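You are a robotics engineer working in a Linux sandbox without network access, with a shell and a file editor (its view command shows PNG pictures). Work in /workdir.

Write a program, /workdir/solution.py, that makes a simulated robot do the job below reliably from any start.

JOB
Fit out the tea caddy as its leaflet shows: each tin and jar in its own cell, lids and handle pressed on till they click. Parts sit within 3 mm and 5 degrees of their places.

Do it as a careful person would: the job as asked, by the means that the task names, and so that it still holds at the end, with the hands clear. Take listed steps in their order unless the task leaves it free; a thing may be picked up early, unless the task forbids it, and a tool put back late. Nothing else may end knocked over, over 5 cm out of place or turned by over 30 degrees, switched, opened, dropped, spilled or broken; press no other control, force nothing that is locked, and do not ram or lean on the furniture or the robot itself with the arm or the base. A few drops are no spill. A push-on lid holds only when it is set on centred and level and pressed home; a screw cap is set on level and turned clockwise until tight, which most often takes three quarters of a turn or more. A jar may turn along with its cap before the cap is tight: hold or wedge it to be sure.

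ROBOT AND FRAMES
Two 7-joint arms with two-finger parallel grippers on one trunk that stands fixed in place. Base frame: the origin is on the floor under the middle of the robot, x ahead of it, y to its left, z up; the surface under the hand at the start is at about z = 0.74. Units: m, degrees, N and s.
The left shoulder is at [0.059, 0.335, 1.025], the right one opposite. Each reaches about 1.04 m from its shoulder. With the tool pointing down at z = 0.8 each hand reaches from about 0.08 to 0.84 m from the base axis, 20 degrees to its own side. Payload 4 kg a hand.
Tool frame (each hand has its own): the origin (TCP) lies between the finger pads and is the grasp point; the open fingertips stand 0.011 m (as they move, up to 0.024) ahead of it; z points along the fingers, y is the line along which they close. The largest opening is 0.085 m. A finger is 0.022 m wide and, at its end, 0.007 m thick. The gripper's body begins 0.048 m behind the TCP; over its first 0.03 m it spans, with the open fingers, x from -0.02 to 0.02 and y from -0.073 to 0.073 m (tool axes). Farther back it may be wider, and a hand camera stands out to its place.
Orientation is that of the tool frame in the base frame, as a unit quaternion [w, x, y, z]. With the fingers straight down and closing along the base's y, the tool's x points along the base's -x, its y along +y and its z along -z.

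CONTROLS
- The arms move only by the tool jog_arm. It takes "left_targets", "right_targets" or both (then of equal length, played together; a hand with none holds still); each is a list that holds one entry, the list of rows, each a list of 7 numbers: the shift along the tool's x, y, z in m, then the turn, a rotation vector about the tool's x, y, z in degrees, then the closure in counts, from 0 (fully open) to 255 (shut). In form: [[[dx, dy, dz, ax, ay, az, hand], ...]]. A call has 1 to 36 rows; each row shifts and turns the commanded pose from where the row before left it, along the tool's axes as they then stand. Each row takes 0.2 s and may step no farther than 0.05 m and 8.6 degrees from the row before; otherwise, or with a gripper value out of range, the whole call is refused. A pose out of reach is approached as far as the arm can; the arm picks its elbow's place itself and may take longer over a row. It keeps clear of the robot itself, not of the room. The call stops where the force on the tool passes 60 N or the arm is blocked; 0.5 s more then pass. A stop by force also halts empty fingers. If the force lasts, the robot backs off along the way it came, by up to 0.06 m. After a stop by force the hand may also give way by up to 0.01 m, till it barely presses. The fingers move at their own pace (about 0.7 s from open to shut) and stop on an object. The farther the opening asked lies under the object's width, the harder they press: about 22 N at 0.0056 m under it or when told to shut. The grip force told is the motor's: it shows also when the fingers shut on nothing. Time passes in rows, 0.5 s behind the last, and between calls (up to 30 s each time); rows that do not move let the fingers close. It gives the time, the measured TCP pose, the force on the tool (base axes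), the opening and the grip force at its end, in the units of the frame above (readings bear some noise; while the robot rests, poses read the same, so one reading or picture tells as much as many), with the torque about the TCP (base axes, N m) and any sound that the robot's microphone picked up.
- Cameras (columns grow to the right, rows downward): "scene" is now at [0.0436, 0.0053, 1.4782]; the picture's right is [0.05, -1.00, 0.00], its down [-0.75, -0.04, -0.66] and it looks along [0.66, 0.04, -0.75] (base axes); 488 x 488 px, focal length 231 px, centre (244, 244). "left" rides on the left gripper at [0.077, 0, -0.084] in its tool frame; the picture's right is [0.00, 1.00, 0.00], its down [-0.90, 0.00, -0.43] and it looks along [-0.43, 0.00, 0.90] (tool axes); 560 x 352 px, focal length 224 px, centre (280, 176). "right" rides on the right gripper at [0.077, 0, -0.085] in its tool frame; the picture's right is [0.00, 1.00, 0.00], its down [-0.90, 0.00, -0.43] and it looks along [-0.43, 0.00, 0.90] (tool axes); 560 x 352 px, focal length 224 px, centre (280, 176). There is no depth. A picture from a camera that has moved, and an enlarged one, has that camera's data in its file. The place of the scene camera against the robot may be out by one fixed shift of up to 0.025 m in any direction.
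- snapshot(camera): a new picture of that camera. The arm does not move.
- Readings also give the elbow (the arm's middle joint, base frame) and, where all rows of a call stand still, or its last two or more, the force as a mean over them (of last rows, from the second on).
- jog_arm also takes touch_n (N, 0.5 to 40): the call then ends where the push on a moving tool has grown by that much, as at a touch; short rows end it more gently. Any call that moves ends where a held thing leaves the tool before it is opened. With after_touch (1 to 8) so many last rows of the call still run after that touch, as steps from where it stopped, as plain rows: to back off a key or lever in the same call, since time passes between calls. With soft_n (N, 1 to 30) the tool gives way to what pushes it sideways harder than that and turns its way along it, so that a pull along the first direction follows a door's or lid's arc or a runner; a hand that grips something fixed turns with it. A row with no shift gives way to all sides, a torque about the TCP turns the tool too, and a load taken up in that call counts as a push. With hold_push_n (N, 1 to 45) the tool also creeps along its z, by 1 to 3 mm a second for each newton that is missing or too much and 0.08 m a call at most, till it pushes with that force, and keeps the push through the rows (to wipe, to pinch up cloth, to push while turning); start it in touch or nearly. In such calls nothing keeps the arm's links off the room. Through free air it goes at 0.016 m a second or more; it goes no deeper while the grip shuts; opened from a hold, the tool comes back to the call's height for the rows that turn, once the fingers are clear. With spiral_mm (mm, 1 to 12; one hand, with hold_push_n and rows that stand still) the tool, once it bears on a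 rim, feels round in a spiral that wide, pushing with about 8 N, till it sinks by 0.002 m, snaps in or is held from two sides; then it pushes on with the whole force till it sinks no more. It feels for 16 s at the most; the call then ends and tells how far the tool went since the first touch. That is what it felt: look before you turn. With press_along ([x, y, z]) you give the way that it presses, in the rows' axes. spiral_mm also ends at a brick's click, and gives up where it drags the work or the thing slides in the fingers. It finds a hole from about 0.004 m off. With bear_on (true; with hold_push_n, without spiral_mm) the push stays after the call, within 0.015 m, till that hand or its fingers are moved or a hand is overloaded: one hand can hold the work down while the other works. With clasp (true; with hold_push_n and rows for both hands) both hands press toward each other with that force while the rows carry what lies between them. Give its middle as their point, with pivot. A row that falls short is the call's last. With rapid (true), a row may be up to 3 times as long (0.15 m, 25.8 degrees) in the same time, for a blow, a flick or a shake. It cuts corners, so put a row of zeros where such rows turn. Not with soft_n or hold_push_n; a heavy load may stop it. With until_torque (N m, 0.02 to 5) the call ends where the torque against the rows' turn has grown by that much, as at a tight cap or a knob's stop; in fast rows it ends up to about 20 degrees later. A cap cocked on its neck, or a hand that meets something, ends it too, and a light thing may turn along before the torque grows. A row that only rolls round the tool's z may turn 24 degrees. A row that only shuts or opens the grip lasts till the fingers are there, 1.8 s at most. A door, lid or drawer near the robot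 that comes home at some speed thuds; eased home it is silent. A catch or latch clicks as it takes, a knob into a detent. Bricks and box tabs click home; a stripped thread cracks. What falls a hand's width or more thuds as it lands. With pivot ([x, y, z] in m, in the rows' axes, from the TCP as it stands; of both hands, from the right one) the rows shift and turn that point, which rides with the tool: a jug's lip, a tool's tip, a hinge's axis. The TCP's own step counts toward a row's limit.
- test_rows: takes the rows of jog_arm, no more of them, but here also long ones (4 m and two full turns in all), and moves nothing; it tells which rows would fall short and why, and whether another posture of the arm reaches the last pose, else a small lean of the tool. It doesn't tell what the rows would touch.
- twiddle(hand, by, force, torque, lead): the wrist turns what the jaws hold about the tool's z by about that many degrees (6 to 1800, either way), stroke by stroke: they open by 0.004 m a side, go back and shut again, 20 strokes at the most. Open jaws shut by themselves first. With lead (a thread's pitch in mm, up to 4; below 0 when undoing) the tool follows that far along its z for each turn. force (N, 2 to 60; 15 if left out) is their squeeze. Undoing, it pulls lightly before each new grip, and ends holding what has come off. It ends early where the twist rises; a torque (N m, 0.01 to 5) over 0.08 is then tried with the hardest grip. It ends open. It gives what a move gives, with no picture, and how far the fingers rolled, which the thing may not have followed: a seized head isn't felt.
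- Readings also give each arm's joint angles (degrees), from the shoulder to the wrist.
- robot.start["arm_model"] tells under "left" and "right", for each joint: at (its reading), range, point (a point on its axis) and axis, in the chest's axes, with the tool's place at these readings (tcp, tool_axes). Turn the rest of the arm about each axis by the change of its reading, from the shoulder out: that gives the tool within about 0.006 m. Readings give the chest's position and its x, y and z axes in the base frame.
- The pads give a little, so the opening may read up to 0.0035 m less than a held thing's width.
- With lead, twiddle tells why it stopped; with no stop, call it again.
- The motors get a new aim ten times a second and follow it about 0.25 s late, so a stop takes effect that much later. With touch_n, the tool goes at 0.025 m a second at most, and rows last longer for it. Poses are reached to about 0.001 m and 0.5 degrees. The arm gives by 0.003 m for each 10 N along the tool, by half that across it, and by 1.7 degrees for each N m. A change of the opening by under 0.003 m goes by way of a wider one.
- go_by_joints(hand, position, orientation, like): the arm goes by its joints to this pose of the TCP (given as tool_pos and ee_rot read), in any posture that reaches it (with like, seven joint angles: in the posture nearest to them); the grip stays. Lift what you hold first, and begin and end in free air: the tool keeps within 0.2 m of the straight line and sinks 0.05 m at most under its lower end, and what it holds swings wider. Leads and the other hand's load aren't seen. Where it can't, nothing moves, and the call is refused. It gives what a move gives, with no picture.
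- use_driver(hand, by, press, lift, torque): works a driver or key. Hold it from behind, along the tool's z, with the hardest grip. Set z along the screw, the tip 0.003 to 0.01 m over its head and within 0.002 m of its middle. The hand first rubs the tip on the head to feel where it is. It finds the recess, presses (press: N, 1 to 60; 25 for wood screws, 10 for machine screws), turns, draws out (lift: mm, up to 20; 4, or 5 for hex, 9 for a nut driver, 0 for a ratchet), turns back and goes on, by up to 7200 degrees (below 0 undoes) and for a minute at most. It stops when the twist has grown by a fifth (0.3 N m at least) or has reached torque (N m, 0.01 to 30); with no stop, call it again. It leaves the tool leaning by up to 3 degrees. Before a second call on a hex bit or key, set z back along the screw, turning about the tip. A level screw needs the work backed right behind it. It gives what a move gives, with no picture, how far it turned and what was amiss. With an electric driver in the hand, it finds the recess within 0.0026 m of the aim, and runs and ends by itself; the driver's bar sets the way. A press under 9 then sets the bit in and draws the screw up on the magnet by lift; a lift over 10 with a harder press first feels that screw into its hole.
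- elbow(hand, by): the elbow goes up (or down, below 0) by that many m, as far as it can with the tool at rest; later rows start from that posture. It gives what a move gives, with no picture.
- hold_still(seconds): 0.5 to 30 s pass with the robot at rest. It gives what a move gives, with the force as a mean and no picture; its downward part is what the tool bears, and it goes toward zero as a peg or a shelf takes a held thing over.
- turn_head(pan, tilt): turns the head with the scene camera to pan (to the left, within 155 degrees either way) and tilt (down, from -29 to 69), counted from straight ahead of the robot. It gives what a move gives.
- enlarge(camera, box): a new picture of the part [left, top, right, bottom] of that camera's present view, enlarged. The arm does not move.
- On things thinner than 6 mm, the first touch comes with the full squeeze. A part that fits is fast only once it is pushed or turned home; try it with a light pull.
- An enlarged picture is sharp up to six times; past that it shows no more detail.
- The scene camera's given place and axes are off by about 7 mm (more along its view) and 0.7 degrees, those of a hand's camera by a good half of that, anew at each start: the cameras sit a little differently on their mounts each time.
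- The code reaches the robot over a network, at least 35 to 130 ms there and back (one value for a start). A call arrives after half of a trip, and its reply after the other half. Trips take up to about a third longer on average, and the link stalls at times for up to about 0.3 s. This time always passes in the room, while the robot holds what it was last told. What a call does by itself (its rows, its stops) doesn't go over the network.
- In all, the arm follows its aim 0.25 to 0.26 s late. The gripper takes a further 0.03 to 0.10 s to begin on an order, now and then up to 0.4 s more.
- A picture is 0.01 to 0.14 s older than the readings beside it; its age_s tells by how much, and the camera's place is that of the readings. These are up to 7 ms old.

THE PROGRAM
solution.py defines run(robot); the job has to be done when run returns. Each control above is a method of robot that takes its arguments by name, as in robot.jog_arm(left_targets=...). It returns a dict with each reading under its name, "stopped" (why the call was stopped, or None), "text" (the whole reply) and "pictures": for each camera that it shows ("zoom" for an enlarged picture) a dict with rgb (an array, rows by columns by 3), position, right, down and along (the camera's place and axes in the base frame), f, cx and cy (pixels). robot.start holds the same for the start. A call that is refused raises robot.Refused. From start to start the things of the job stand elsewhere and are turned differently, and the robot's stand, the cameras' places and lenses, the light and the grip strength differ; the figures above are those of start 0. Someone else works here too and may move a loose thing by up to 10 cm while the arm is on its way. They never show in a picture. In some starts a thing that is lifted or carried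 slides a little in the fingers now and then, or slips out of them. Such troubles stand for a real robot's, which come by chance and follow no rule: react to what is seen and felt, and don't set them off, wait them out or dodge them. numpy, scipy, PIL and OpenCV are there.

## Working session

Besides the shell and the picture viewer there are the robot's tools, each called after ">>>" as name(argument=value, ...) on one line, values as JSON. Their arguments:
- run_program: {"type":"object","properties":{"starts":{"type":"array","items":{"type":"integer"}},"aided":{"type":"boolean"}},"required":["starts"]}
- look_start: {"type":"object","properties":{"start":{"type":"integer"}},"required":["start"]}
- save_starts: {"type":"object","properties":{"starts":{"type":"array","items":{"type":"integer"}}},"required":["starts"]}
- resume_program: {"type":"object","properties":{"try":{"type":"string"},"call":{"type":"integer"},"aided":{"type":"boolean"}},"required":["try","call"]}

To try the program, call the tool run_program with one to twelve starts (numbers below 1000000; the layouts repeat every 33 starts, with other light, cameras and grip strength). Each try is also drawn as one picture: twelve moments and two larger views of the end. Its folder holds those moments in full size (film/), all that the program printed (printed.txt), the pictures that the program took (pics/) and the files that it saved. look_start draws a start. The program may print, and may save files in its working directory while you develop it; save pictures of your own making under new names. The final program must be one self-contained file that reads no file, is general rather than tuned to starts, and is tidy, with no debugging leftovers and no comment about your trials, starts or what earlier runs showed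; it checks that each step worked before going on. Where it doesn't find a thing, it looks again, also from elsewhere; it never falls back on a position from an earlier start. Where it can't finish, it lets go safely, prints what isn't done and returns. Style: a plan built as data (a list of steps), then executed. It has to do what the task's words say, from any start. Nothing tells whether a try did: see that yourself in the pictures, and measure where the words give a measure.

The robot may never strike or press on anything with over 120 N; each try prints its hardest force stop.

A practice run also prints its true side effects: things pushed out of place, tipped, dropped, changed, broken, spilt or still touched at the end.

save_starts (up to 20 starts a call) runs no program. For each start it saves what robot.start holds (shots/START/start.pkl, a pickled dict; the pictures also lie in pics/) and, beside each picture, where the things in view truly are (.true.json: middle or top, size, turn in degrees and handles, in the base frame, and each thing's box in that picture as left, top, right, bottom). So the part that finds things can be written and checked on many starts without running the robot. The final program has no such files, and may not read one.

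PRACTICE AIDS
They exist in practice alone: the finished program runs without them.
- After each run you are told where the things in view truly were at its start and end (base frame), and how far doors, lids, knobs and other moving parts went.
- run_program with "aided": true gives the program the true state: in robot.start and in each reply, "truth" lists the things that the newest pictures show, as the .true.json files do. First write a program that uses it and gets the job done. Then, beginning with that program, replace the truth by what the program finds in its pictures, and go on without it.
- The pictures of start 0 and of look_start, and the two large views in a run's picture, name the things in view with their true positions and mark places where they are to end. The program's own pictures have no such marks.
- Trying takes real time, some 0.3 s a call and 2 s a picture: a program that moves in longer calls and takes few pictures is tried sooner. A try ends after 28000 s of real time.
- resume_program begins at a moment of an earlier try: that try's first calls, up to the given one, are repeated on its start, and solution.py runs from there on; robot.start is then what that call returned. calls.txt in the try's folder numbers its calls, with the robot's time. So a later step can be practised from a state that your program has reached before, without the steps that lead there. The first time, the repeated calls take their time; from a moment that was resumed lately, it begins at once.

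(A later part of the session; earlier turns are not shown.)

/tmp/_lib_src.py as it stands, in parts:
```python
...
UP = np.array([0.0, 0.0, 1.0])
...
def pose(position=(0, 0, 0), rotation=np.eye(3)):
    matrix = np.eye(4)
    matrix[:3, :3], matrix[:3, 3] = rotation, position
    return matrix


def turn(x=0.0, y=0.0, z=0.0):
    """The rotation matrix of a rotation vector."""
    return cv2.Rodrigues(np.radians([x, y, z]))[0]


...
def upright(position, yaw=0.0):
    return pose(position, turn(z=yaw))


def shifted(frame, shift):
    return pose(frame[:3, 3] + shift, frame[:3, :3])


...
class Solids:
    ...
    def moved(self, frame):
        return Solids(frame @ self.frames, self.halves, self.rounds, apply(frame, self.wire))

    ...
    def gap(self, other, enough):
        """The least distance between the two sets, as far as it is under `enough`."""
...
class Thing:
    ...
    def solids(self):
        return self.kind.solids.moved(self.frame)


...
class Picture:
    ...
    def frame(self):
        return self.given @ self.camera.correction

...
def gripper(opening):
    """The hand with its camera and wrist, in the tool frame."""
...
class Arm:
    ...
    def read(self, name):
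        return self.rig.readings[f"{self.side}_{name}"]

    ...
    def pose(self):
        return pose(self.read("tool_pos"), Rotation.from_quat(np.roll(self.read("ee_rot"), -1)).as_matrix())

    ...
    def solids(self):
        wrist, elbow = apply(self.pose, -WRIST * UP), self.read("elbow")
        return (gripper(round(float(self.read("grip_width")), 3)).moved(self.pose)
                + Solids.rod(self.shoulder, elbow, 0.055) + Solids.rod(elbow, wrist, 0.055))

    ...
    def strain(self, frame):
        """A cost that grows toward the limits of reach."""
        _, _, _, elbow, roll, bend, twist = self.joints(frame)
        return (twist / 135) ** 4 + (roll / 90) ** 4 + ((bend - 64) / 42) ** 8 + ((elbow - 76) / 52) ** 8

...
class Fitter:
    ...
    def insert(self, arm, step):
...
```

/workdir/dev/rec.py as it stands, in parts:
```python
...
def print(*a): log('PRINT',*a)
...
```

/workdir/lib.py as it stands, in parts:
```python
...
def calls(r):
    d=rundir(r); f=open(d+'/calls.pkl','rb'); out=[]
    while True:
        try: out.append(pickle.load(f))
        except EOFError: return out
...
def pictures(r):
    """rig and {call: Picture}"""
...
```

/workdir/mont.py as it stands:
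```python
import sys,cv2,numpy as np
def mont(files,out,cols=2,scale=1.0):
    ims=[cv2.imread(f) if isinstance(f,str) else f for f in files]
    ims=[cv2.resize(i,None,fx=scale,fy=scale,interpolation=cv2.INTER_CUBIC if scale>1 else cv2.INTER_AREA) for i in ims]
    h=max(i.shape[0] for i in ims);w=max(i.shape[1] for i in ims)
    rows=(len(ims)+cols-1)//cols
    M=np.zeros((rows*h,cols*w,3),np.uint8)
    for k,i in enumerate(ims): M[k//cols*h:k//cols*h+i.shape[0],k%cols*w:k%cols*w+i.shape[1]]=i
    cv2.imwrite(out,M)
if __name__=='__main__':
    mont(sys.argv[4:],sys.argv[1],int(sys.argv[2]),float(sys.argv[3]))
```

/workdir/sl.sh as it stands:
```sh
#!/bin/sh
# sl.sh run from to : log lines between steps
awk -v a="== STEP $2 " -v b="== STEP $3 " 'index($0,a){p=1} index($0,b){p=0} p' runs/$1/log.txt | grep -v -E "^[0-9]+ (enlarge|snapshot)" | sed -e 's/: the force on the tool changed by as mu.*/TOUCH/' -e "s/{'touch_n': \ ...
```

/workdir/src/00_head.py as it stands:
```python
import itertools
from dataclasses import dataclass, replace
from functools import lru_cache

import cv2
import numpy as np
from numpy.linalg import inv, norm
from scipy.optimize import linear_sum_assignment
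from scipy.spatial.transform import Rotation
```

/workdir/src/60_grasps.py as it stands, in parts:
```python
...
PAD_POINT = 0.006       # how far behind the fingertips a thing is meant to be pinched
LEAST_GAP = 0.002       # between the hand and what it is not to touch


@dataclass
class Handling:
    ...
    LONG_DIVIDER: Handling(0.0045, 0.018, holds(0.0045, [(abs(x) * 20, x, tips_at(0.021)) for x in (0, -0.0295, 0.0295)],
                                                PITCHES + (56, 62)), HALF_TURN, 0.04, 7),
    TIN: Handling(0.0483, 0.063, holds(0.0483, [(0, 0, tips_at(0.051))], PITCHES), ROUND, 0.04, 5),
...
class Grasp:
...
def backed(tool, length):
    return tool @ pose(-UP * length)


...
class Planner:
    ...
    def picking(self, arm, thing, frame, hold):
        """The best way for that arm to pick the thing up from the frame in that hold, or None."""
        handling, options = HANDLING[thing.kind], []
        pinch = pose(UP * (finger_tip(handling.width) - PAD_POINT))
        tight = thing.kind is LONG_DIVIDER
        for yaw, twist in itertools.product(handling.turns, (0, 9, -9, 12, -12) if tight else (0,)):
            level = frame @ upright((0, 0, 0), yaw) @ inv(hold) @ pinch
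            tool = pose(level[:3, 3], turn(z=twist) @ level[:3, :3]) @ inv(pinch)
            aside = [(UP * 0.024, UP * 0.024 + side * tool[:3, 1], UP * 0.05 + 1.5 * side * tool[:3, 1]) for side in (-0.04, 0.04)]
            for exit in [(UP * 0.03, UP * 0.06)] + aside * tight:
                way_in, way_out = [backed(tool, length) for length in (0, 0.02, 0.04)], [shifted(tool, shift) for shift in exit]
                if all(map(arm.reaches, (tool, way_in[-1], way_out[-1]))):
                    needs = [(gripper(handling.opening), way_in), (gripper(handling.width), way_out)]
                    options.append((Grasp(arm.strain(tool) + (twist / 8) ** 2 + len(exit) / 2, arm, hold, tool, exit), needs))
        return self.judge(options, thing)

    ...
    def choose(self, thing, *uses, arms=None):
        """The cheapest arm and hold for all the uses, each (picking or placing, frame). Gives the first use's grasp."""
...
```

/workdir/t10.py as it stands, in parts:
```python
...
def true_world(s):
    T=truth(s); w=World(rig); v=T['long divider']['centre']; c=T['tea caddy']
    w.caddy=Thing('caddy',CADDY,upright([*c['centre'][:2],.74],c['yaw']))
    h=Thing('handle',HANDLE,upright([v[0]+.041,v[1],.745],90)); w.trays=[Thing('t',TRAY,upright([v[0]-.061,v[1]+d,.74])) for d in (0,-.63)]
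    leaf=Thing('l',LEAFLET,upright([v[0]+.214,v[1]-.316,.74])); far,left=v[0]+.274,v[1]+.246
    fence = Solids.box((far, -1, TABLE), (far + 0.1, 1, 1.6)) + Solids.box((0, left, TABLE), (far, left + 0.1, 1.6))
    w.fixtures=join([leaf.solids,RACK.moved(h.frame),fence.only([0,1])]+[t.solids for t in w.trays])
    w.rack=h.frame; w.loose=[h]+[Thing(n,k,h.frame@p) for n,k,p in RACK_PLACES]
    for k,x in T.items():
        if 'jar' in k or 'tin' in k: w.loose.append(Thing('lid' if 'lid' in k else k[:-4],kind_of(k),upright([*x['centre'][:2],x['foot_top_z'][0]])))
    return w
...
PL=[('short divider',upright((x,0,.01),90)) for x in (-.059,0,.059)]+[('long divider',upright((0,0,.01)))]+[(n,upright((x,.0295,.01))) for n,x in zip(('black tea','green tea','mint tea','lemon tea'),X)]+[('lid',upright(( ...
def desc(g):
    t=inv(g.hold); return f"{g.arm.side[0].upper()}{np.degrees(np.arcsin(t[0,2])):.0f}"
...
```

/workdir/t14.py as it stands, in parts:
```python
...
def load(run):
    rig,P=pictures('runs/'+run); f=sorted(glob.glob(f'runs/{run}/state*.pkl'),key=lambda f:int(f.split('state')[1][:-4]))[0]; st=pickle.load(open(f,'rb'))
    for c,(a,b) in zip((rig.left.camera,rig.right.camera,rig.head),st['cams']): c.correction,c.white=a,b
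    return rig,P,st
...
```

View /workdir/start0/pics/000_scene.png

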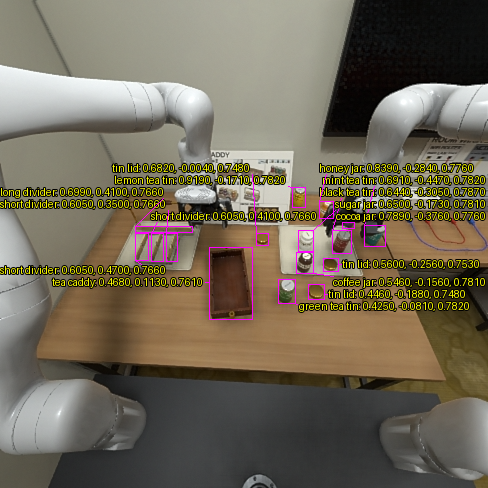

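```bash
cd /workdir && ls runs/015_start2 runs/015_start2/film | head -60; ./sl.sh 015_start2 3 5 170
```

```text
runs/015_start2:
calls.pkl
calls.txt
film
film.png
log.txt
pics
printed.txt
solution.py
state105.pkl
state134.pkl
state263.pkl
state296.pkl
state325.pkl
state357.pkl
state387.pkl
state417.pkl
state44.pkl
state445.pkl
state477.pkl
state505.pkl
state534.pkl
state563.pkl
state591.pkl
state622.pkl
state74.pkl

runs/015_start2/film:
00_0s.png
01_44s.png
02_94s.png
03_132s.png
04_183s.png
05_255s.png
06_351s.png
07_485s.png
08_664s.png
09_785s.png
10_919s.png
11_1063s.png
== STEP 3 long divider call 134 t 184.1 cpu 29
135 189.8 jog l 1 [0.5158 0.0694 0.8768] F [-0.2 0.4 -0.1] w 0.0181 
137 196.1 jog l 28 [0.682 0.3027 0.8681] F [1.0 0.0 0.0] w 0.0181 
138 196.9 jog l 1 [0.6813 0.3038 0.8511] F [0.2 -0.3 0.0] w 0.0181 
 M handle True [0.69 0.69] d [0.3 1.2 0. ] [ 0. 0. -0.] 
 M long divider True [0.9 0.91] d [-0.6 -0.9 -0. ] [-0. -0. -0.1] err [-0.9 -1.5 -0.1] yaw -0.2 lean 0.0/0
140 199.4 jog l 2 [0.6011 0.3096 0.8684] F [0.4 -0.6 0.6] w 0.0181 
141 200.4 jog l 2 [0.6088 0.3619 0.8662] F [0.6 -0.1 -1.0] w 0.0181 
142 201.6 jog l 3 [0.688 0.3666 0.8186] F [0.0 0.0 -0.4] w 0.0181 
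 M long divider True [0.93 0.93] d [0.2 0. 0. ] [ 0. -0. -0.] err [-0.7 -1.5 -0.1] yaw -0.2 lean 0.0/0
144 202.6 jog l 1 [0.6911 0.3731 0.8113] F [0.5 0.2 -0.7] w 0.0181 
145 204.8 jog l 8 t4 [0.696 0.3948 0.7908] F [0.3 0.6 0.0] w 0.0181 
146 205.6 jog l 1 [0.6959 0.3946 0.791] F [-0.3 -0.2 0.2] w 0.0181 
147 206.8 jog l 1 [0.6955 0.3947 0.7914] F [1.0 -0.4 1.6] w 0.0055 
148 208.5 jog l 4 [0.6963 0.3946 0.8161] F [0.7 0.3 -0.4] w 0.0047 
149 210.3 jog l 6 [0.6559 0.4038 0.8158] F [-0.2 -0.4 -0.4] w 0.0047 
150 211.9 jog l 5 [0.6369 0.4077 0.8413] F [-0.1 0.1 -0.8] w 0.0047 
152 213.6 jog l 5 [0.6271 0.3946 0.8384] F [0.2 -0.1 -0.4] w 0.0047 
 M held long divider True [1.0 0.95] d [-0.2 -0.1 -0. ] [-0.1 -0. 0. ] err [-0.2 -1.7 -0.2] yaw -0.2 lean 0.3/0
154 214.7 jog l 1 [0.6275 0.3954 0.8157] F [0.5 -0.2 0.8] w 0.0047 
155 217.1 jog l 11 t2 [0.6294 0.3949 0.8064] F [-0.1 0.2 -0.2] w 0.0047 TOUCH
156 218.1 jog l 1 [0.6293 0.3948 0.8064] F [-0.5 -0.3 -0.3] w 0.0121 
157 219.8 jog l 6 [0.6283 0.3963 0.8471] F [0.2 -0.2 0.3] w 0.0121 
158 220.9 jog l 1 [0.6285 0.3958 0.8473] F [0.1 -0.5 0.0] w 0.0181 
160 227.4 jog l 29 [0.6322 0.3786 0.9171] F [-0.6 0.6 0.0] w 0.0181 
 M handle False [0.1 0.29] d [0. 0. 0.] [0. 0. 0.] 
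 M long divider True [0.93 0.88] d [0. 1.8 0. ] [-0. -0. -0.1] err [ 0.2 0.5 -0.1] yaw 0.3 lean 0.1/0
!! TROUBLE the handle is not where it was
PRINT long divider: the handle is not where it was
162 229.7 jog l 7 [0.6315 0.3781 0.9773] F [-0.5 0.9 0.5] w 0.0181 
164 234.0 jog l 18 [0.3608 0.4798 1.0702] F [0.0 0.2 0.0] w 0.0181 
 M caddy True [0.97 0.97] d [ 0. 0.2 -0. ] [-0. -0. -0.] err [ 0.3 0.3 -0.1] yaw -0.5 lean 0.0/0
 M mint tea True [0.68 0.68] d [-0. 0. -0.] [ 0. -0. 0.] err [ 0.5 0.8 -0.5] yaw 0.0 lean 0.0/0
 M lid True [0.99 0.99] d [-0. 0. 0.] [-0. -0. 0.] err [-0.2 0.5 -0.4] yaw 0.0 lean 0.0/0
 M lid True [0.98 0.98] d [-0. 0. 0.] [-0. -0. 0.] err [-0.8 0.7 -0.4] yaw 0.0 lean 0.0/0
 M cocoa True [0.89 0.89] d [ 0. 0.1 -0. ] [-0. -0. -0.] err [-0.2 0.6 -0.3] yaw 0.0 lean 0.0/0
 M lemon tea True [0.84 0.84] d [-0.1 -0.2 -0. ] [ 0. 0. -0.] err [-0.2 -1. -0.5] yaw 0.0 lean 0.0/0
 M coffee True [0.89 0.88] d [ 0. 0.1 -0. ] [-0. -0. 0.] err [-0.2 0.5 -0.3] yaw 0.0 lean 0.0/0
 M sugar True [0.67 0.68] d [-0.6 -0. -0. ] [-0. 0. 0.] err [-0.7 0.3 -0.2] yaw 0.0 lean 0.0/0
 M long divider True [0.88 0.88] d [-0.2 -1. -0. ] [-0. -0. -0.1] err [-0. -0.5 -0.1] yaw 0.2 lean 0.1/0
 M black tea True [0.81 0.82] d [ 0. 0.1 -0. ] [-0. -0. -0.] err [-0. 0.6 -0.5] yaw 0.0 lean 0.0/0
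 M lid True [0.94 0.94] d [-0. 0.1 0. ] [-0. -0. -0.] err [-132.4 -59.9 -0.4] yaw 0.0 lean 0.0/0
 M honey True [0.94 0.93] d [-0.1 0. -0. ] [-0. 0. 0.] err [-0. -0.3 -0.3] yaw 0.0 lean 0.0/0
 M lid True [0.97 0.97] d [-0.1 0.1 0. ] [-0. -0. 0.] err [-0.8 -0.1 -0.4] yaw 0.0 lean 0.0/0
 M green tea True [0.84 0.84] d [-0. -0.1 -0. ] [0. 0. 0.] err [-0.1 0. -0.5] yaw 0.0 lean 0.0/0
 D [] lost ['handle']
 D [] lost ['handle']
172 239.7 jog r 6 [0.5155 -0.3206 0.9921] F [0.2 0.2 -0.8] w 0.0856 
175 242.1 jog r 8 [0.7371 -0.3059 0.984] F [0.4 0.1 0.1] w 0.0856 
178 245.4 jog r 13 [0.6821 -0.0849 0.9886] F [0.5 0.3 -1.1] w 0.0856 
179 247.0 jog r 1 [0.6823 -0.0841 0.9878] F [0.4 0.4 1.3] w 0.0856 
182 249.7 jog r 10 [0.5192 -0.0227 0.9905] F [0.0 -0.1 0.2] w 0.0856 
 D [] lost ['handle']
185 254.9 jog r 21 [0.3572 -0.4808 1.0706] F [0.2 0.0 0.4] w 0.0856 
186 255.7 jog r 1 [0.3595 -0.4801 1.0696] F [-0.1 0.2 -0.3] w 0.0856 
188 259.7 jog l 17 [0.5112 0.2763 0.9916] F [0.2 -1.3 0.6] w 0.0181 
189 260.5 jog l 1 [0.5112 0.2762 0.9918] F [-0.2 -0.2 -0.3] w 0.0181 
192 263.3 jog l 10 [0.7371 0.3534 0.9812] F [-0.5 -0.5 1.2] w 0.0181 
193 264.1 jog l 1 [0.7364 0.3534 0.9811] F [-0.2 0.8 0.1] w 0.0181 
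196 266.2 jog l 7 [0.6713 0.0536 0.986] F [0.7 1.0 -0.5] w 0.0181 
197 267.0 jog l 1 [0.6698 0.0525 0.9861] F [-0.6 -0.2 -0.3] w 0.0181 
200 269.1 jog l 7 [0.5417 0.0614 0.9912] F [0.3 -1.1 -0.5] w 0.0181 
201 269.9 jog l 1 [0.5433 0.0626 0.9915] F [-0.3 0.5 -0.2] w 0.0181 
 D [] lost ['handle']
204 273.0 jog l 11 [0.359 0.4804 1.0715] F [0.3 -0.1 0.6] w 0.0181 
205 273.8 jog l 1 [0.3601 0.4805 1.0706] F [0.9 -0.4 -1.0] w 0.0181 
207 277.9 jog r 17 [0.5117 -0.2561 0.9395] F [0.1 -0.8 0.0] w 0.0856 
210 280.4 jog r 8 [0.7746 -0.3494 0.9412] F [-0.6 0.3 1.0] w 0.0856 
213 283.3 jog r 11 [0.6902 -0.0399 0.9412] F [0.8 -0.4 0.0] w 0.0856 
216 285.3 jog r 6 [0.5551 -0.0757 0.9396] F [-0.5 0.2 0.1] w 0.0856 
217 286.1 jog r 1 [0.5557 -0.0761 0.9388] F [-0.4 -0.1 -0.7] w 0.0856 
 D [] lost ['handle']
220 289.2 jog r 11 [0.358 -0.4788 1.0719] F [-0.1 -0.3 -0.6] w 0.0856 
222 291.1 jog l 6 [0.5187 0.3405 0.9367] F [1.3 -1.2 0.2] w 0.0181 
223 291.9 jog l 1 [0.5173 0.3405 0.9372] F [0.7 0.7 -0.3] w 0.0181 
226 294.0 jog l 7 [0.7788 0.3118 0.9407] F [-0.2 0.9 0.3] w 0.0181 
227 294.8 jog l 1 [0.7763 0.3107 0.9407] F [-0.9 -0.6 -0.4] w 0.0181 
230 299.3 jog l 18 [0.7033 0.0767 0.94] F [-0.7 0.1 -0.6] w 0.0181 
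233 301.8 jog l 8 [0.5107 0.0073 0.9383] F [-0.2 0.5 -0.1] w 0.0181 
 D [] lost ['handle']
235 302.9 jog l 1 [0.5111 0.0074 0.9381] F [1.0 0.1 -0.8] w 0.0181 
237 306.1 jog l 9 [0.6331 0.3782 0.9171] F [-0.2 -1.1 0.5] w 0.0181 
 M long divider True [0.91 0.93] d [ 0.2 1. -0. ] [ 0. -0. 0.1] err [ 0.2 0.5 -0.1] yaw 0.3 lean 0.1/0
239 308.1 jog l 2 [0.6316 0.382 0.8469] F [0.9 0.4 0.3] w 0.0181 
240 308.9 jog l 1 [0.6317 0.3816 0.8457] F [0.0 -0.6 -0.9] w 0.0181 
 M long divider True [0.95 0.95] d [-0.3 0. 0. ] [-0. 0. -0.1] err [-0.1 0.5 -0.1] yaw 0.3 lean 0.1/0
242 309.9 jog l 1 [0.6302 0.3816 0.8368] F [-0.8 -0.5 0.3] w 0.0181 
243 312.1 jog l 8 t4 [0.6304 0.3819 0.8044] F [-0.6 -0.7 -0.2] w 0.0181 
244 312.9 jog l 1 [0.6305 0.3819 0.8047] F [0.7 0.2 0.2] w 0.0181 
245 313.9 jog l 1 [0.6306 0.3819 0.8048] F [0.0 -0.2 0.3] w 0.0048 
246 315.3 jog l 4 [0.6311 0.3816 0.8353] F [0.0 -0.7 -1.1] w 0.0048 
247 316.6 jog l 4 [0.6306 0.3817 0.8668] F [0.4 -0.2 -0.5] w 0.0048 
248 317.4 jog l 1 [0.6305 0.3819 0.887] F [0.1 0.0 -0.5] w 0.0048 
250 320.3 jog l 11 [0.4841 0.0715 0.9146] F [-0.1 -0.2 -0.5] w 0.0048 
 M caddy True [0.96 0.96] d [-0.4 -0.2 0. ] [ 0. -0. -0.] err [-0.1 0.1 -0.1] yaw -0.5 lean 0.0/0
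 M held long divider True [0.78 0.98] d [ 1.7 -0.4 -10.7] [ 0.6 -6.2 -0.1] err [ 2.1 0.3 -11.1] yaw 0.4 lean 6.4/0
253 321.9 jog l 2 [0.4844 0.0706 0.8535] F [-0.5 -0.2 0.0] w 0.0048 
 M caddy True [0.96 0.96] d [ 0.5 0.1 -0. ] [-0. 0. 0.] err [ 0.4 0.2 -0.1] yaw -0.5 lean 0.0/0
 M held long divider True [0.92 0.86] d [0.2 0.4 0.1] [ 0. -0.4 0.1] err [ 1. -0.6 -10.8] yaw -0.2 lean 0.4/6
256 323.3 jog l 1 [0.4856 0.0696 0.8446] F [-0.4 -1.0 -0.7] w 0.0048 
257 324.1 jog l 1 [0.4854 0.0708 0.8444] F [0.2 -0.1 -1.0] w 0.0048 
258 327.3 jog l 13 t2 [0.4875 0.0704 0.8269] F [-0.8 1.0 -0.3] w 0.0048 
259 329.8 jog l 19 t7 [0.4876 0.0703 0.8171] F [-1.0 0.0 1.0] w 0.0048 TOUCH
260 330.7 jog l 1 [0.4876 0.0703 0.8171] F [0.4 -0.2 0.8] w 0.012 
261 332.5 jog l 6 [0.4872 0.0689 0.8566] F [0.2 0.0 0.4] w 0.012 
262 333.5 jog l 2 [0.488 0.0701 0.8959] F [-0.8 0.6 0.1] w 0.012 
 M caddy True [0.94 0.94] d [-0.1 -0.2 0. ] [ 0. -0. 0.] err [ 0.3 0. -0.1] yaw -0.5 lean 0.0/0
 M long divider True [1.0 0.97] d [-0.2 -0.3 -0.1] [ 0. -0. -0.1] err [ 0.1 -0.2 -0.2] yaw 0.4 lean 0.0/0
== STEP 4 black tea call 263 t 333.5 cpu 41
264 334.6 jog l 1 [0.4881 0.0698 0.9196] F [-1.1 0.1 -0.1] w 0.012 
266 338.2 jog l 11 [0.3576 0.4797 1.0698] F [-0.6 -0.2 -0.4] w 0.012 
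267 339.4 jog r 1 [0.3582 -0.4788 1.072] F [-0.3 0.2 0.5] w 0.0633 
269 342.9 jog r 10 [0.7193 -0.2909 0.9276] F [-0.2 0.0 0.2] w 0.0633 
270 344.4 jog r 1 [0.7193 -0.29 0.9277] F [0.5 -0.4 1.2] w 0.0633 
 M black tea True [0.78 0.78] d [0.8 0.3 0. ] [ 0. -0. 0.] err [ 0.8 0.9 -0.5] yaw 0.0 lean 0.0/0
 M lid True [0.7 0.69] d [ 0.2 0.8 -0. ] [0. 0. 0.] err [-0.6 0.7 -0.4] yaw 0.0 lean 0.0/0
 M coffee True [0.88 0.87] d [ 0.8 0.4 -0. ] [-0. 0. -0.] err [ 0.5 1. -0.3] yaw 0.0 lean 0.0/0
 M cocoa True [0.86 0.86] d [0.5 0.9 0. ] [-0. -0. -0.] err [ 0.3 1.4 -0.3] yaw 0.0 lean 0.0/0
 M lid True [0.77 0.78] d [ 0.7 1. -0. ] [ 0. -0. -0.] err [-131.8 -58.9 -0.4] yaw 0.0 lean 0.0/0
272 345.9 jog r 2 [0.7221 -0.2911 0.8562] F [-0.2 0.0 0.0] w 0.0633 
273 346.6 jog r 1 [0.7211 -0.2909 0.858] F [-0.2 -0.8 0.1] w 0.0633 
 M black tea True [0.77 0.78] d [ 0.2 0.6 -0. ] [-0. -0. 0.] err [ 1. 1.4 -0.5] yaw 0.0 lean 0.0/0
275 347.7 jog r 1 [0.7204 -0.2908 0.8481] F [-0.2 0.0 -0.2] w 0.0633 
276 349.9 jog r 8 t4 [0.7192 -0.2892 0.8179] F [0.5 0.3 -0.4] w 0.0633 
277 350.6 jog r 1 [0.7193 -0.2891 0.8185] F [-0.4 0.4 -1.0] w 0.0633 
278 352.3 jog r 1 [0.7195 -0.2894 0.819] F [-0.6 -1.2 3.0] w 0.0488 
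279 353.7 jog r 4 [0.7216 -0.2891 0.8474] F [0.5 -0.1 -0.8] w 0.0488 
280 355.1 jog r 4 [0.7207 -0.2895 0.8764] F [-0.1 -0.2 -0.2] w 0.0488 
281 356.7 jog r 1 [0.7207 -0.2907 0.9168] F [0.5 -0.5 -0.6] w 0.0488 
283 359.7 jog r 12 [0.3631 0.0846 0.9421] F [0.3 0.9 -0.2] w 0.0488 
 M caddy True [0.94 0.94] d [-0. 1.2 -0. ] [0. 0. 0.1] err [ 0.3 1.2 -0.1] yaw -0.4 lean 0.0/0
 M held black tea True [0.83 0.83] d [0. 0.4 0.4] [ 0. 0.2 -0. ] err [1.1 1.2 1. ] yaw 0.0 lean 0.2/0
286 362.0 jog r 2 [0.3644 0.0858 0.8754] F [-0.1 0.3 -0.8] w 0.0488 
 M caddy True [0.9 0.88] d [ 0.8 0.2 -0. ] [ 0. 0. -0.] err [ 1.1 1.4 -0.1] yaw -0.5 lean 0.0/0
 M held black tea True [0.88 0.88] d [0.6 0.8 0.5] [ 0.1 -0.1 0. ] err [1. 2. 0.8] yaw 0.0 lean 0.1/0
289 363.3 jog r 1 [0.3633 0.0861 0.867] F [0.6 -0.4 -0.7] w 0.0488 
290 364.1 jog r 1 [0.3631 0.0871 0.8666] F [-0.8 0.0 -1.4] w 0.0488 
291 367.3 jog r 13 t2 [0.3626 0.0883 0.8472] F [0.0 0.1 -0.8] w 0.0488 
292 370.9 jog r 19 t5 [0.3628 0.0885 0.8239] F [-0.4 0.1 0.2] w 0.0488 d)TOUCH
293 372.1 jog r 1 [0.3628 0.0885 0.8239] F [-0.2 -0.8 -0.1] w 0.0557 
294 374.7 jog r 6 [0.3615 0.0879 0.8634] F [0.4 -0.1 0.4] w 0.0557 
295 375.6 jog r 2 [0.3613 0.088 0.9032] F [0.5 -0.5 -0.8] w 0.0557 
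 M caddy True [0.93 0.93] d [-0.1 -0.2 0. ] [-0. 0. -0.] err [ 1. 1.2 -0.1] yaw -0.5 lean 0.0/0
 M black tea True [0.9 0.9] d [-0.9 0.5 -0. ] [ 0. -0. -0.] err [ 1.1 0.6 -0.5] yaw 0.0 lean 0.0/0
```

View /workdir/runs/015_start2/film.png

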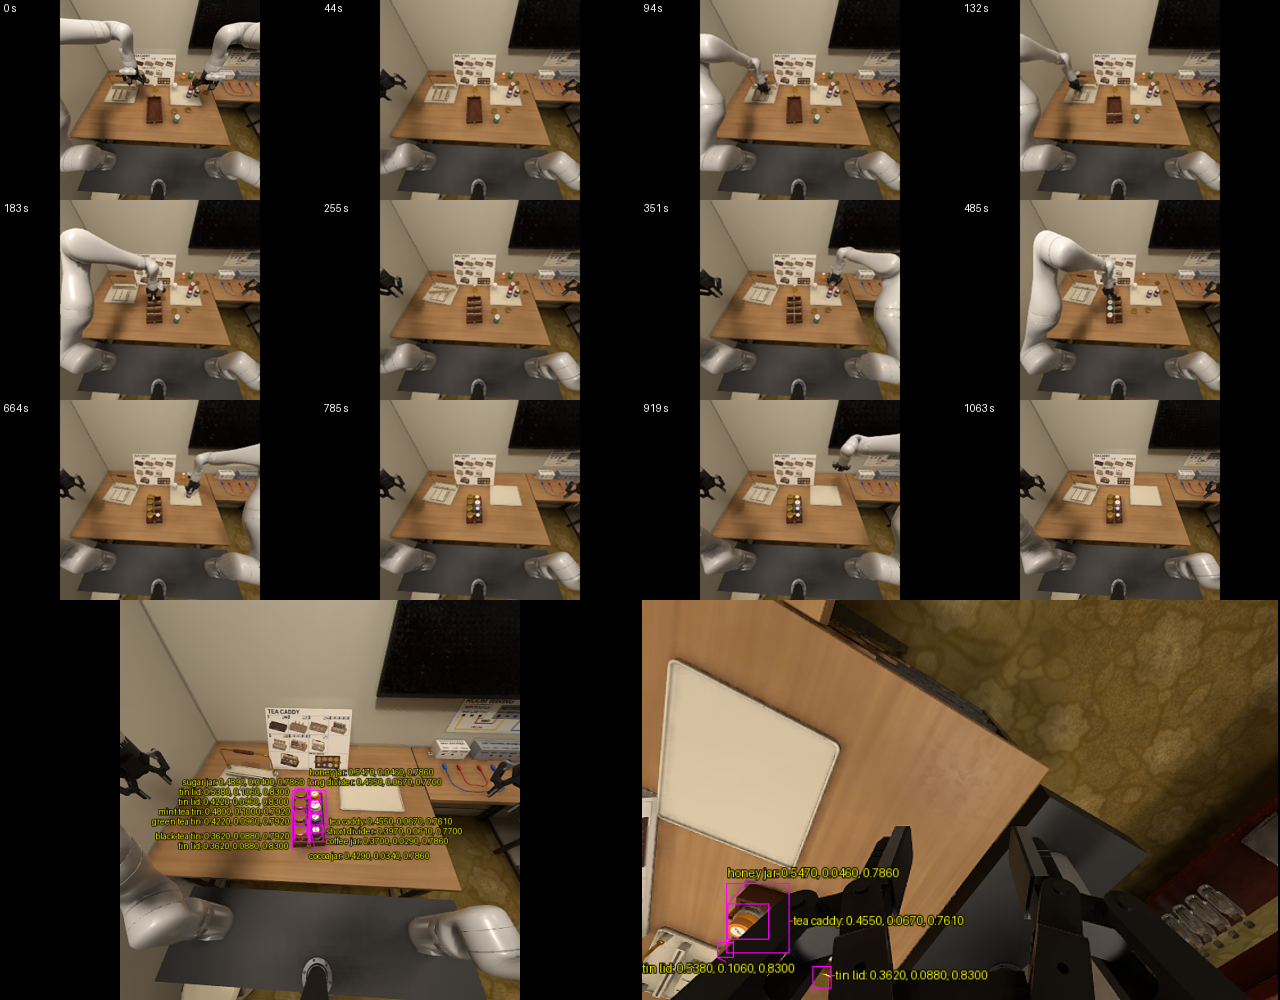

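```bash
cd /workdir && ls v | head -80; ls runs | head -30; python - <<'E'
import json
t=json.load(open('shots/0/pics/000_scene.true.json')); t=t if isinstance(t,list) else t['things']
for x in t[:3]+t[-2:]: print(x)
E
cat runs/015_start2/printed.txt | tail -30 | cut -c1-250
```

```text
a.png
b.png
002_start1
004_start0
005_start0
006_start0
007_start0
008_start0
009_start0
010_start0
011_start0
012_start0
013_start1
013_start13
013_start16
013_start20
013_start22
013_start26
013_start29
013_start3
013_start30
013_start4
013_start7
013_start9
014_start0
015_start0
015_start1
015_start2
015_start3
{'name': 'tea caddy', 'centre': [0.468, 0.113, 0.761], 'size': [0.278, 0.131, 0.042], 'yaw': -170.0, 'tilt': 0, 'foot_top_z': [0.74, 0.782], 'box': [209, 247, 252, 319]}
{'name': 'short divider', 'centre': [0.605, 0.47, 0.766], 'size': [0.12, 0.005, 0.04], 'yaw': 0.0, 'tilt': 0, 'foot_top_z': [0.746, 0.786], 'box': [135, 233, 148, 260]}
{'name': 'short divider', 'centre': [0.605, 0.41, 0.766], 'size': [0.12, 0.005, 0.04], 'yaw': 0.0, 'tilt': 0, 'foot_top_z': [0.746, 0.786], 'box': [151, 233, 163, 261]}
{'name': 'tin lid', 'centre': [0.682, -0.004, 0.748], 'size': [0.051, 0.051, 0.016], 'yaw': 134.0, 'tilt': 0, 'foot_top_z': [0.74, 0.756], 'box': [256, 233, 268, 245]}
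{'name': 'tin lid', 'centre': [0.56, -0.256, 0.753], 'size': [0.051, 0.051, 0.016], 'yaw': 90.0, 'tilt': 0, 'foot_top_z': [0.745, 0.761], 'box': [323, 258, 338, 271]}
```

```bash
cd /workdir && python - <<'E'
from lib import *
for r in ('010_start0','011_start0','012_start0','009_start0'):
    try:
        c=calls('runs/'+r); print(r,[(n,kw.get('camera')) for n,name,kw,_ in c if name in('snapshot','enlarge')][:40])
    except Exception as e: print(r,e)
E
python - <<'E'
import sys; sys.path.insert(0,'/workdir')
from lib import *
rig,P=pictures('runs/013_start7')
p=P[max(P)]; cv2.imwrite('/workdir/v/a.png',cv2.resize(p.rgb[:,:,::-1],None,fx=2,fy=2,interpolation=cv2.INTER_CUBIC))
E
```

```text
010_start0 [Errno 2] No such file or directory: 'runs/010_start0/calls.pkl'
011_start0 [Errno 2] No such file or directory: 'runs/011_start0/calls.pkl'
012_start0 [(5, 'scene'), (6, 'scene'), (7, 'scene'), (10, 'left'), (13, 'left'), (16, 'left'), (19, 'left'), (22, 'left'), (25, 'left'), (28, 'left'), (31, 'left'), (34, 'left'), (39, 'right'), (42, 'right'), (45, 'right'), (48, 'right'), (51, 'right'), (54, 'right'), (57, 'right'), (60, 'right'), (63, 'right'), (66, 'right'), (69, 'right'), (72, 'right'), (75, 'right'), (78, 'right'), (81, 'right'), (88, 'left'), (92, 'left'), (96, 'left'), (97, 'scene'), (100, 'right'), (101, 'right')]
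009_start0 [Errno 2] No such file or directory: 'runs/009_start0/calls.pkl'[ WARN:0@0.527] global loadsave.cpp:1063 imwrite_ Unsupported depth image for selected encoder is fallbacked to CV_8U.
```

View /workdir/v/a.png

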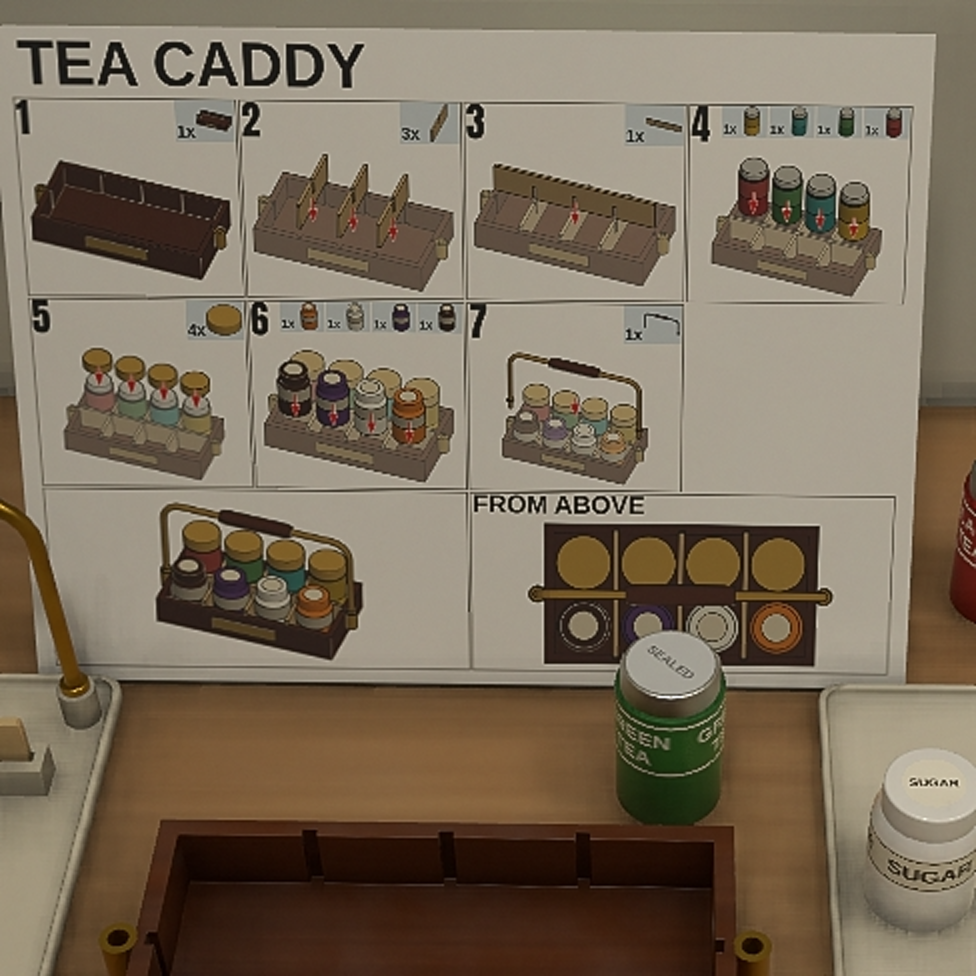

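```bash
cd /workdir && python - <<'E'
import re
def sub(path,old,new,count=1):
    s=open(path).read(); assert old in s,(path,old); open(path,'w').write(s.replace(old,new,count))
sub('src/00_head.py','from scipy.optimize import linear_sum_assignment\n','')
# ---- grasps
sub('src/60_grasps.py','''        for yaw, twist in itertools.product(handling.turns, (0, 9, -9, 12, -12) if tight else (0,)):
            level = frame @ upright((0, 0, 0), yaw) @ inv(hold) @ pinch
            tool = pose(level[:3, 3], turn(z=twist) @ level[:3, :3]) @ inv(pinch)
''','''        for yaw, skew in itertools.product(handling.turns, SKEWS if tight else SKEWS[:1]):
            square = frame @ upright((0, 0, 0), yaw) @ inv(hold) @ pinch
            tool = pose(square[:3, 3], turn(*frame[:3, :3] @ skew) @ square[:3, :3]) @ inv(pinch)
            slant = (tool[2, 1] / 0.1) ** 2 * bool(thing.kind.bands)
''')
sub('src/60_grasps.py','''Grasp(arm.strain(tool) + (twist / 8) ** 2 + len(exit) / 2, arm, hold, tool, exit), needs))''',
'''Grasp(arm.strain(tool) + (norm(skew) / 3) ** 2 + slant + len(exit) / 2, arm, hold, tool, exit), needs))''')
sub('src/60_grasps.py','''LEAST_GAP = 0.002       # between the hand and what it is not to touch
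''','''LEAST_GAP = 0.002       # between the hand and what it is not to touch
# The long divider stands so near the handle that the hand has to come a little askew.
SKEWS = [(0, 0, 0)] + [(a * roll, 0, b * yaw) for roll, yaw in ((3, 2), (3, 4)) for a in (1, -1) for b in (1, -1)]
''')
sub('src/60_grasps.py','PITCHES + (56, 62))','PITCHES + (52, 56, 62))')
E
sed -i "s/w.loose=\[h\]+\[Thing(n,k,h.frame@p) for n,k,p in RACK_PLACES\]/w.loose=[Thing(n,k,h.frame@p) for n,k,p in RACK_PLACES]/" t10.py
cat > t15.py <<'E'
from t10 import *
for s in map(int,sys.argv[1:]):
    w=true_world(s); pl=Planner(w)
    for n,p in PL[:3]:
        t=[t for t in w.loose if t.name==n][0]; w.loose.remove(t); t.frame=w.caddy.frame@p; w.seated.append(t)
    t=[t for t in w.loose if t.name=='long divider'][0]; t0=time.time()
    g=pl.choose(t,(pl.picking,t.frame))
    if not g: print(s,None); continue
    room=w.solids(t); gaps=[gripper(.018).moved(backed(g.tool,l)).gap(room,.02) for l in (0,.01,.02,.03,.04,.06)]+[gripper(.0045).moved(shifted(g.tool,e)).gap(room,.02) for e in (UP*.012,)+g.exit]
    print(s,desc(g),'x',inv(g.hold)[0,3].round(3),'y axis',g.tool[:3,1],(np.array(gaps)*1000).round(1),round(g.cost,1),round(time.time()-t0,1))
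E
python t15.py 0 1 2 3 4 5 6 7 8
```

```text
0 L56 x -0.015 y axis [ 0.9962 -0.0697  0.0523] [ 3.5  6.7  6.7  6.6  4.9 -6.3  4.9  3.6 20.  20. ] 13.3 3.2
1 L56 x -0.015 y axis [ 0.9962 -0.0697  0.0523] [ 3.5  6.7  6.7  6.6  4.9 -6.3  4.9  3.6 20.  20. ] 13.2 3.0
2 L56 x -0.015 y axis [ 0.9962 -0.0697  0.0523] [ 3.5  6.7  6.7  6.6  4.9 -6.3  4.9  3.6 20.  20. ] 13.3 2.6
3 L56 x -0.015 y axis [ 0.9962 -0.0697  0.0523] [ 3.5  6.7  6.7  6.6  4.9 -6.3  4.9  3.6 20.  20. ] 13.3 2.7
4 L56 x -0.015 y axis [ 0.9962 -0.0697  0.0523] [ 3.5  6.7  6.7  6.6  4.9 -6.3  4.9  3.6 20.  20. ] 13.3 2.7
5 L56 x -0.015 y axis [ 0.9962 -0.0697  0.0523] [ 3.5  6.7  6.7  6.6  4.9 -6.3  4.9  3.6 20.  20. ] 13.3 3.0
6 L56 x -0.015 y axis [ 0.9962 -0.0697  0.0523] [ 3.5  6.7  6.7  6.6  4.9 -6.3  4.9  3.6 20.  20. ] 13.3 3.4
7 L56 x -0.015 y axis [ 0.9962 -0.0697  0.0523] [ 3.5  6.7  6.7  6.6  4.9 -6.3  4.9  3.6 20.  20. ] 13.3 3.3
8 L56 x -0.015 y axis [ 0.9962 -0.0697  0.0523] [ 3.5  6.7  6.7  6.6  4.9 -6.3  4.9  3.6 20.  20. ] 13.3 2.9
```

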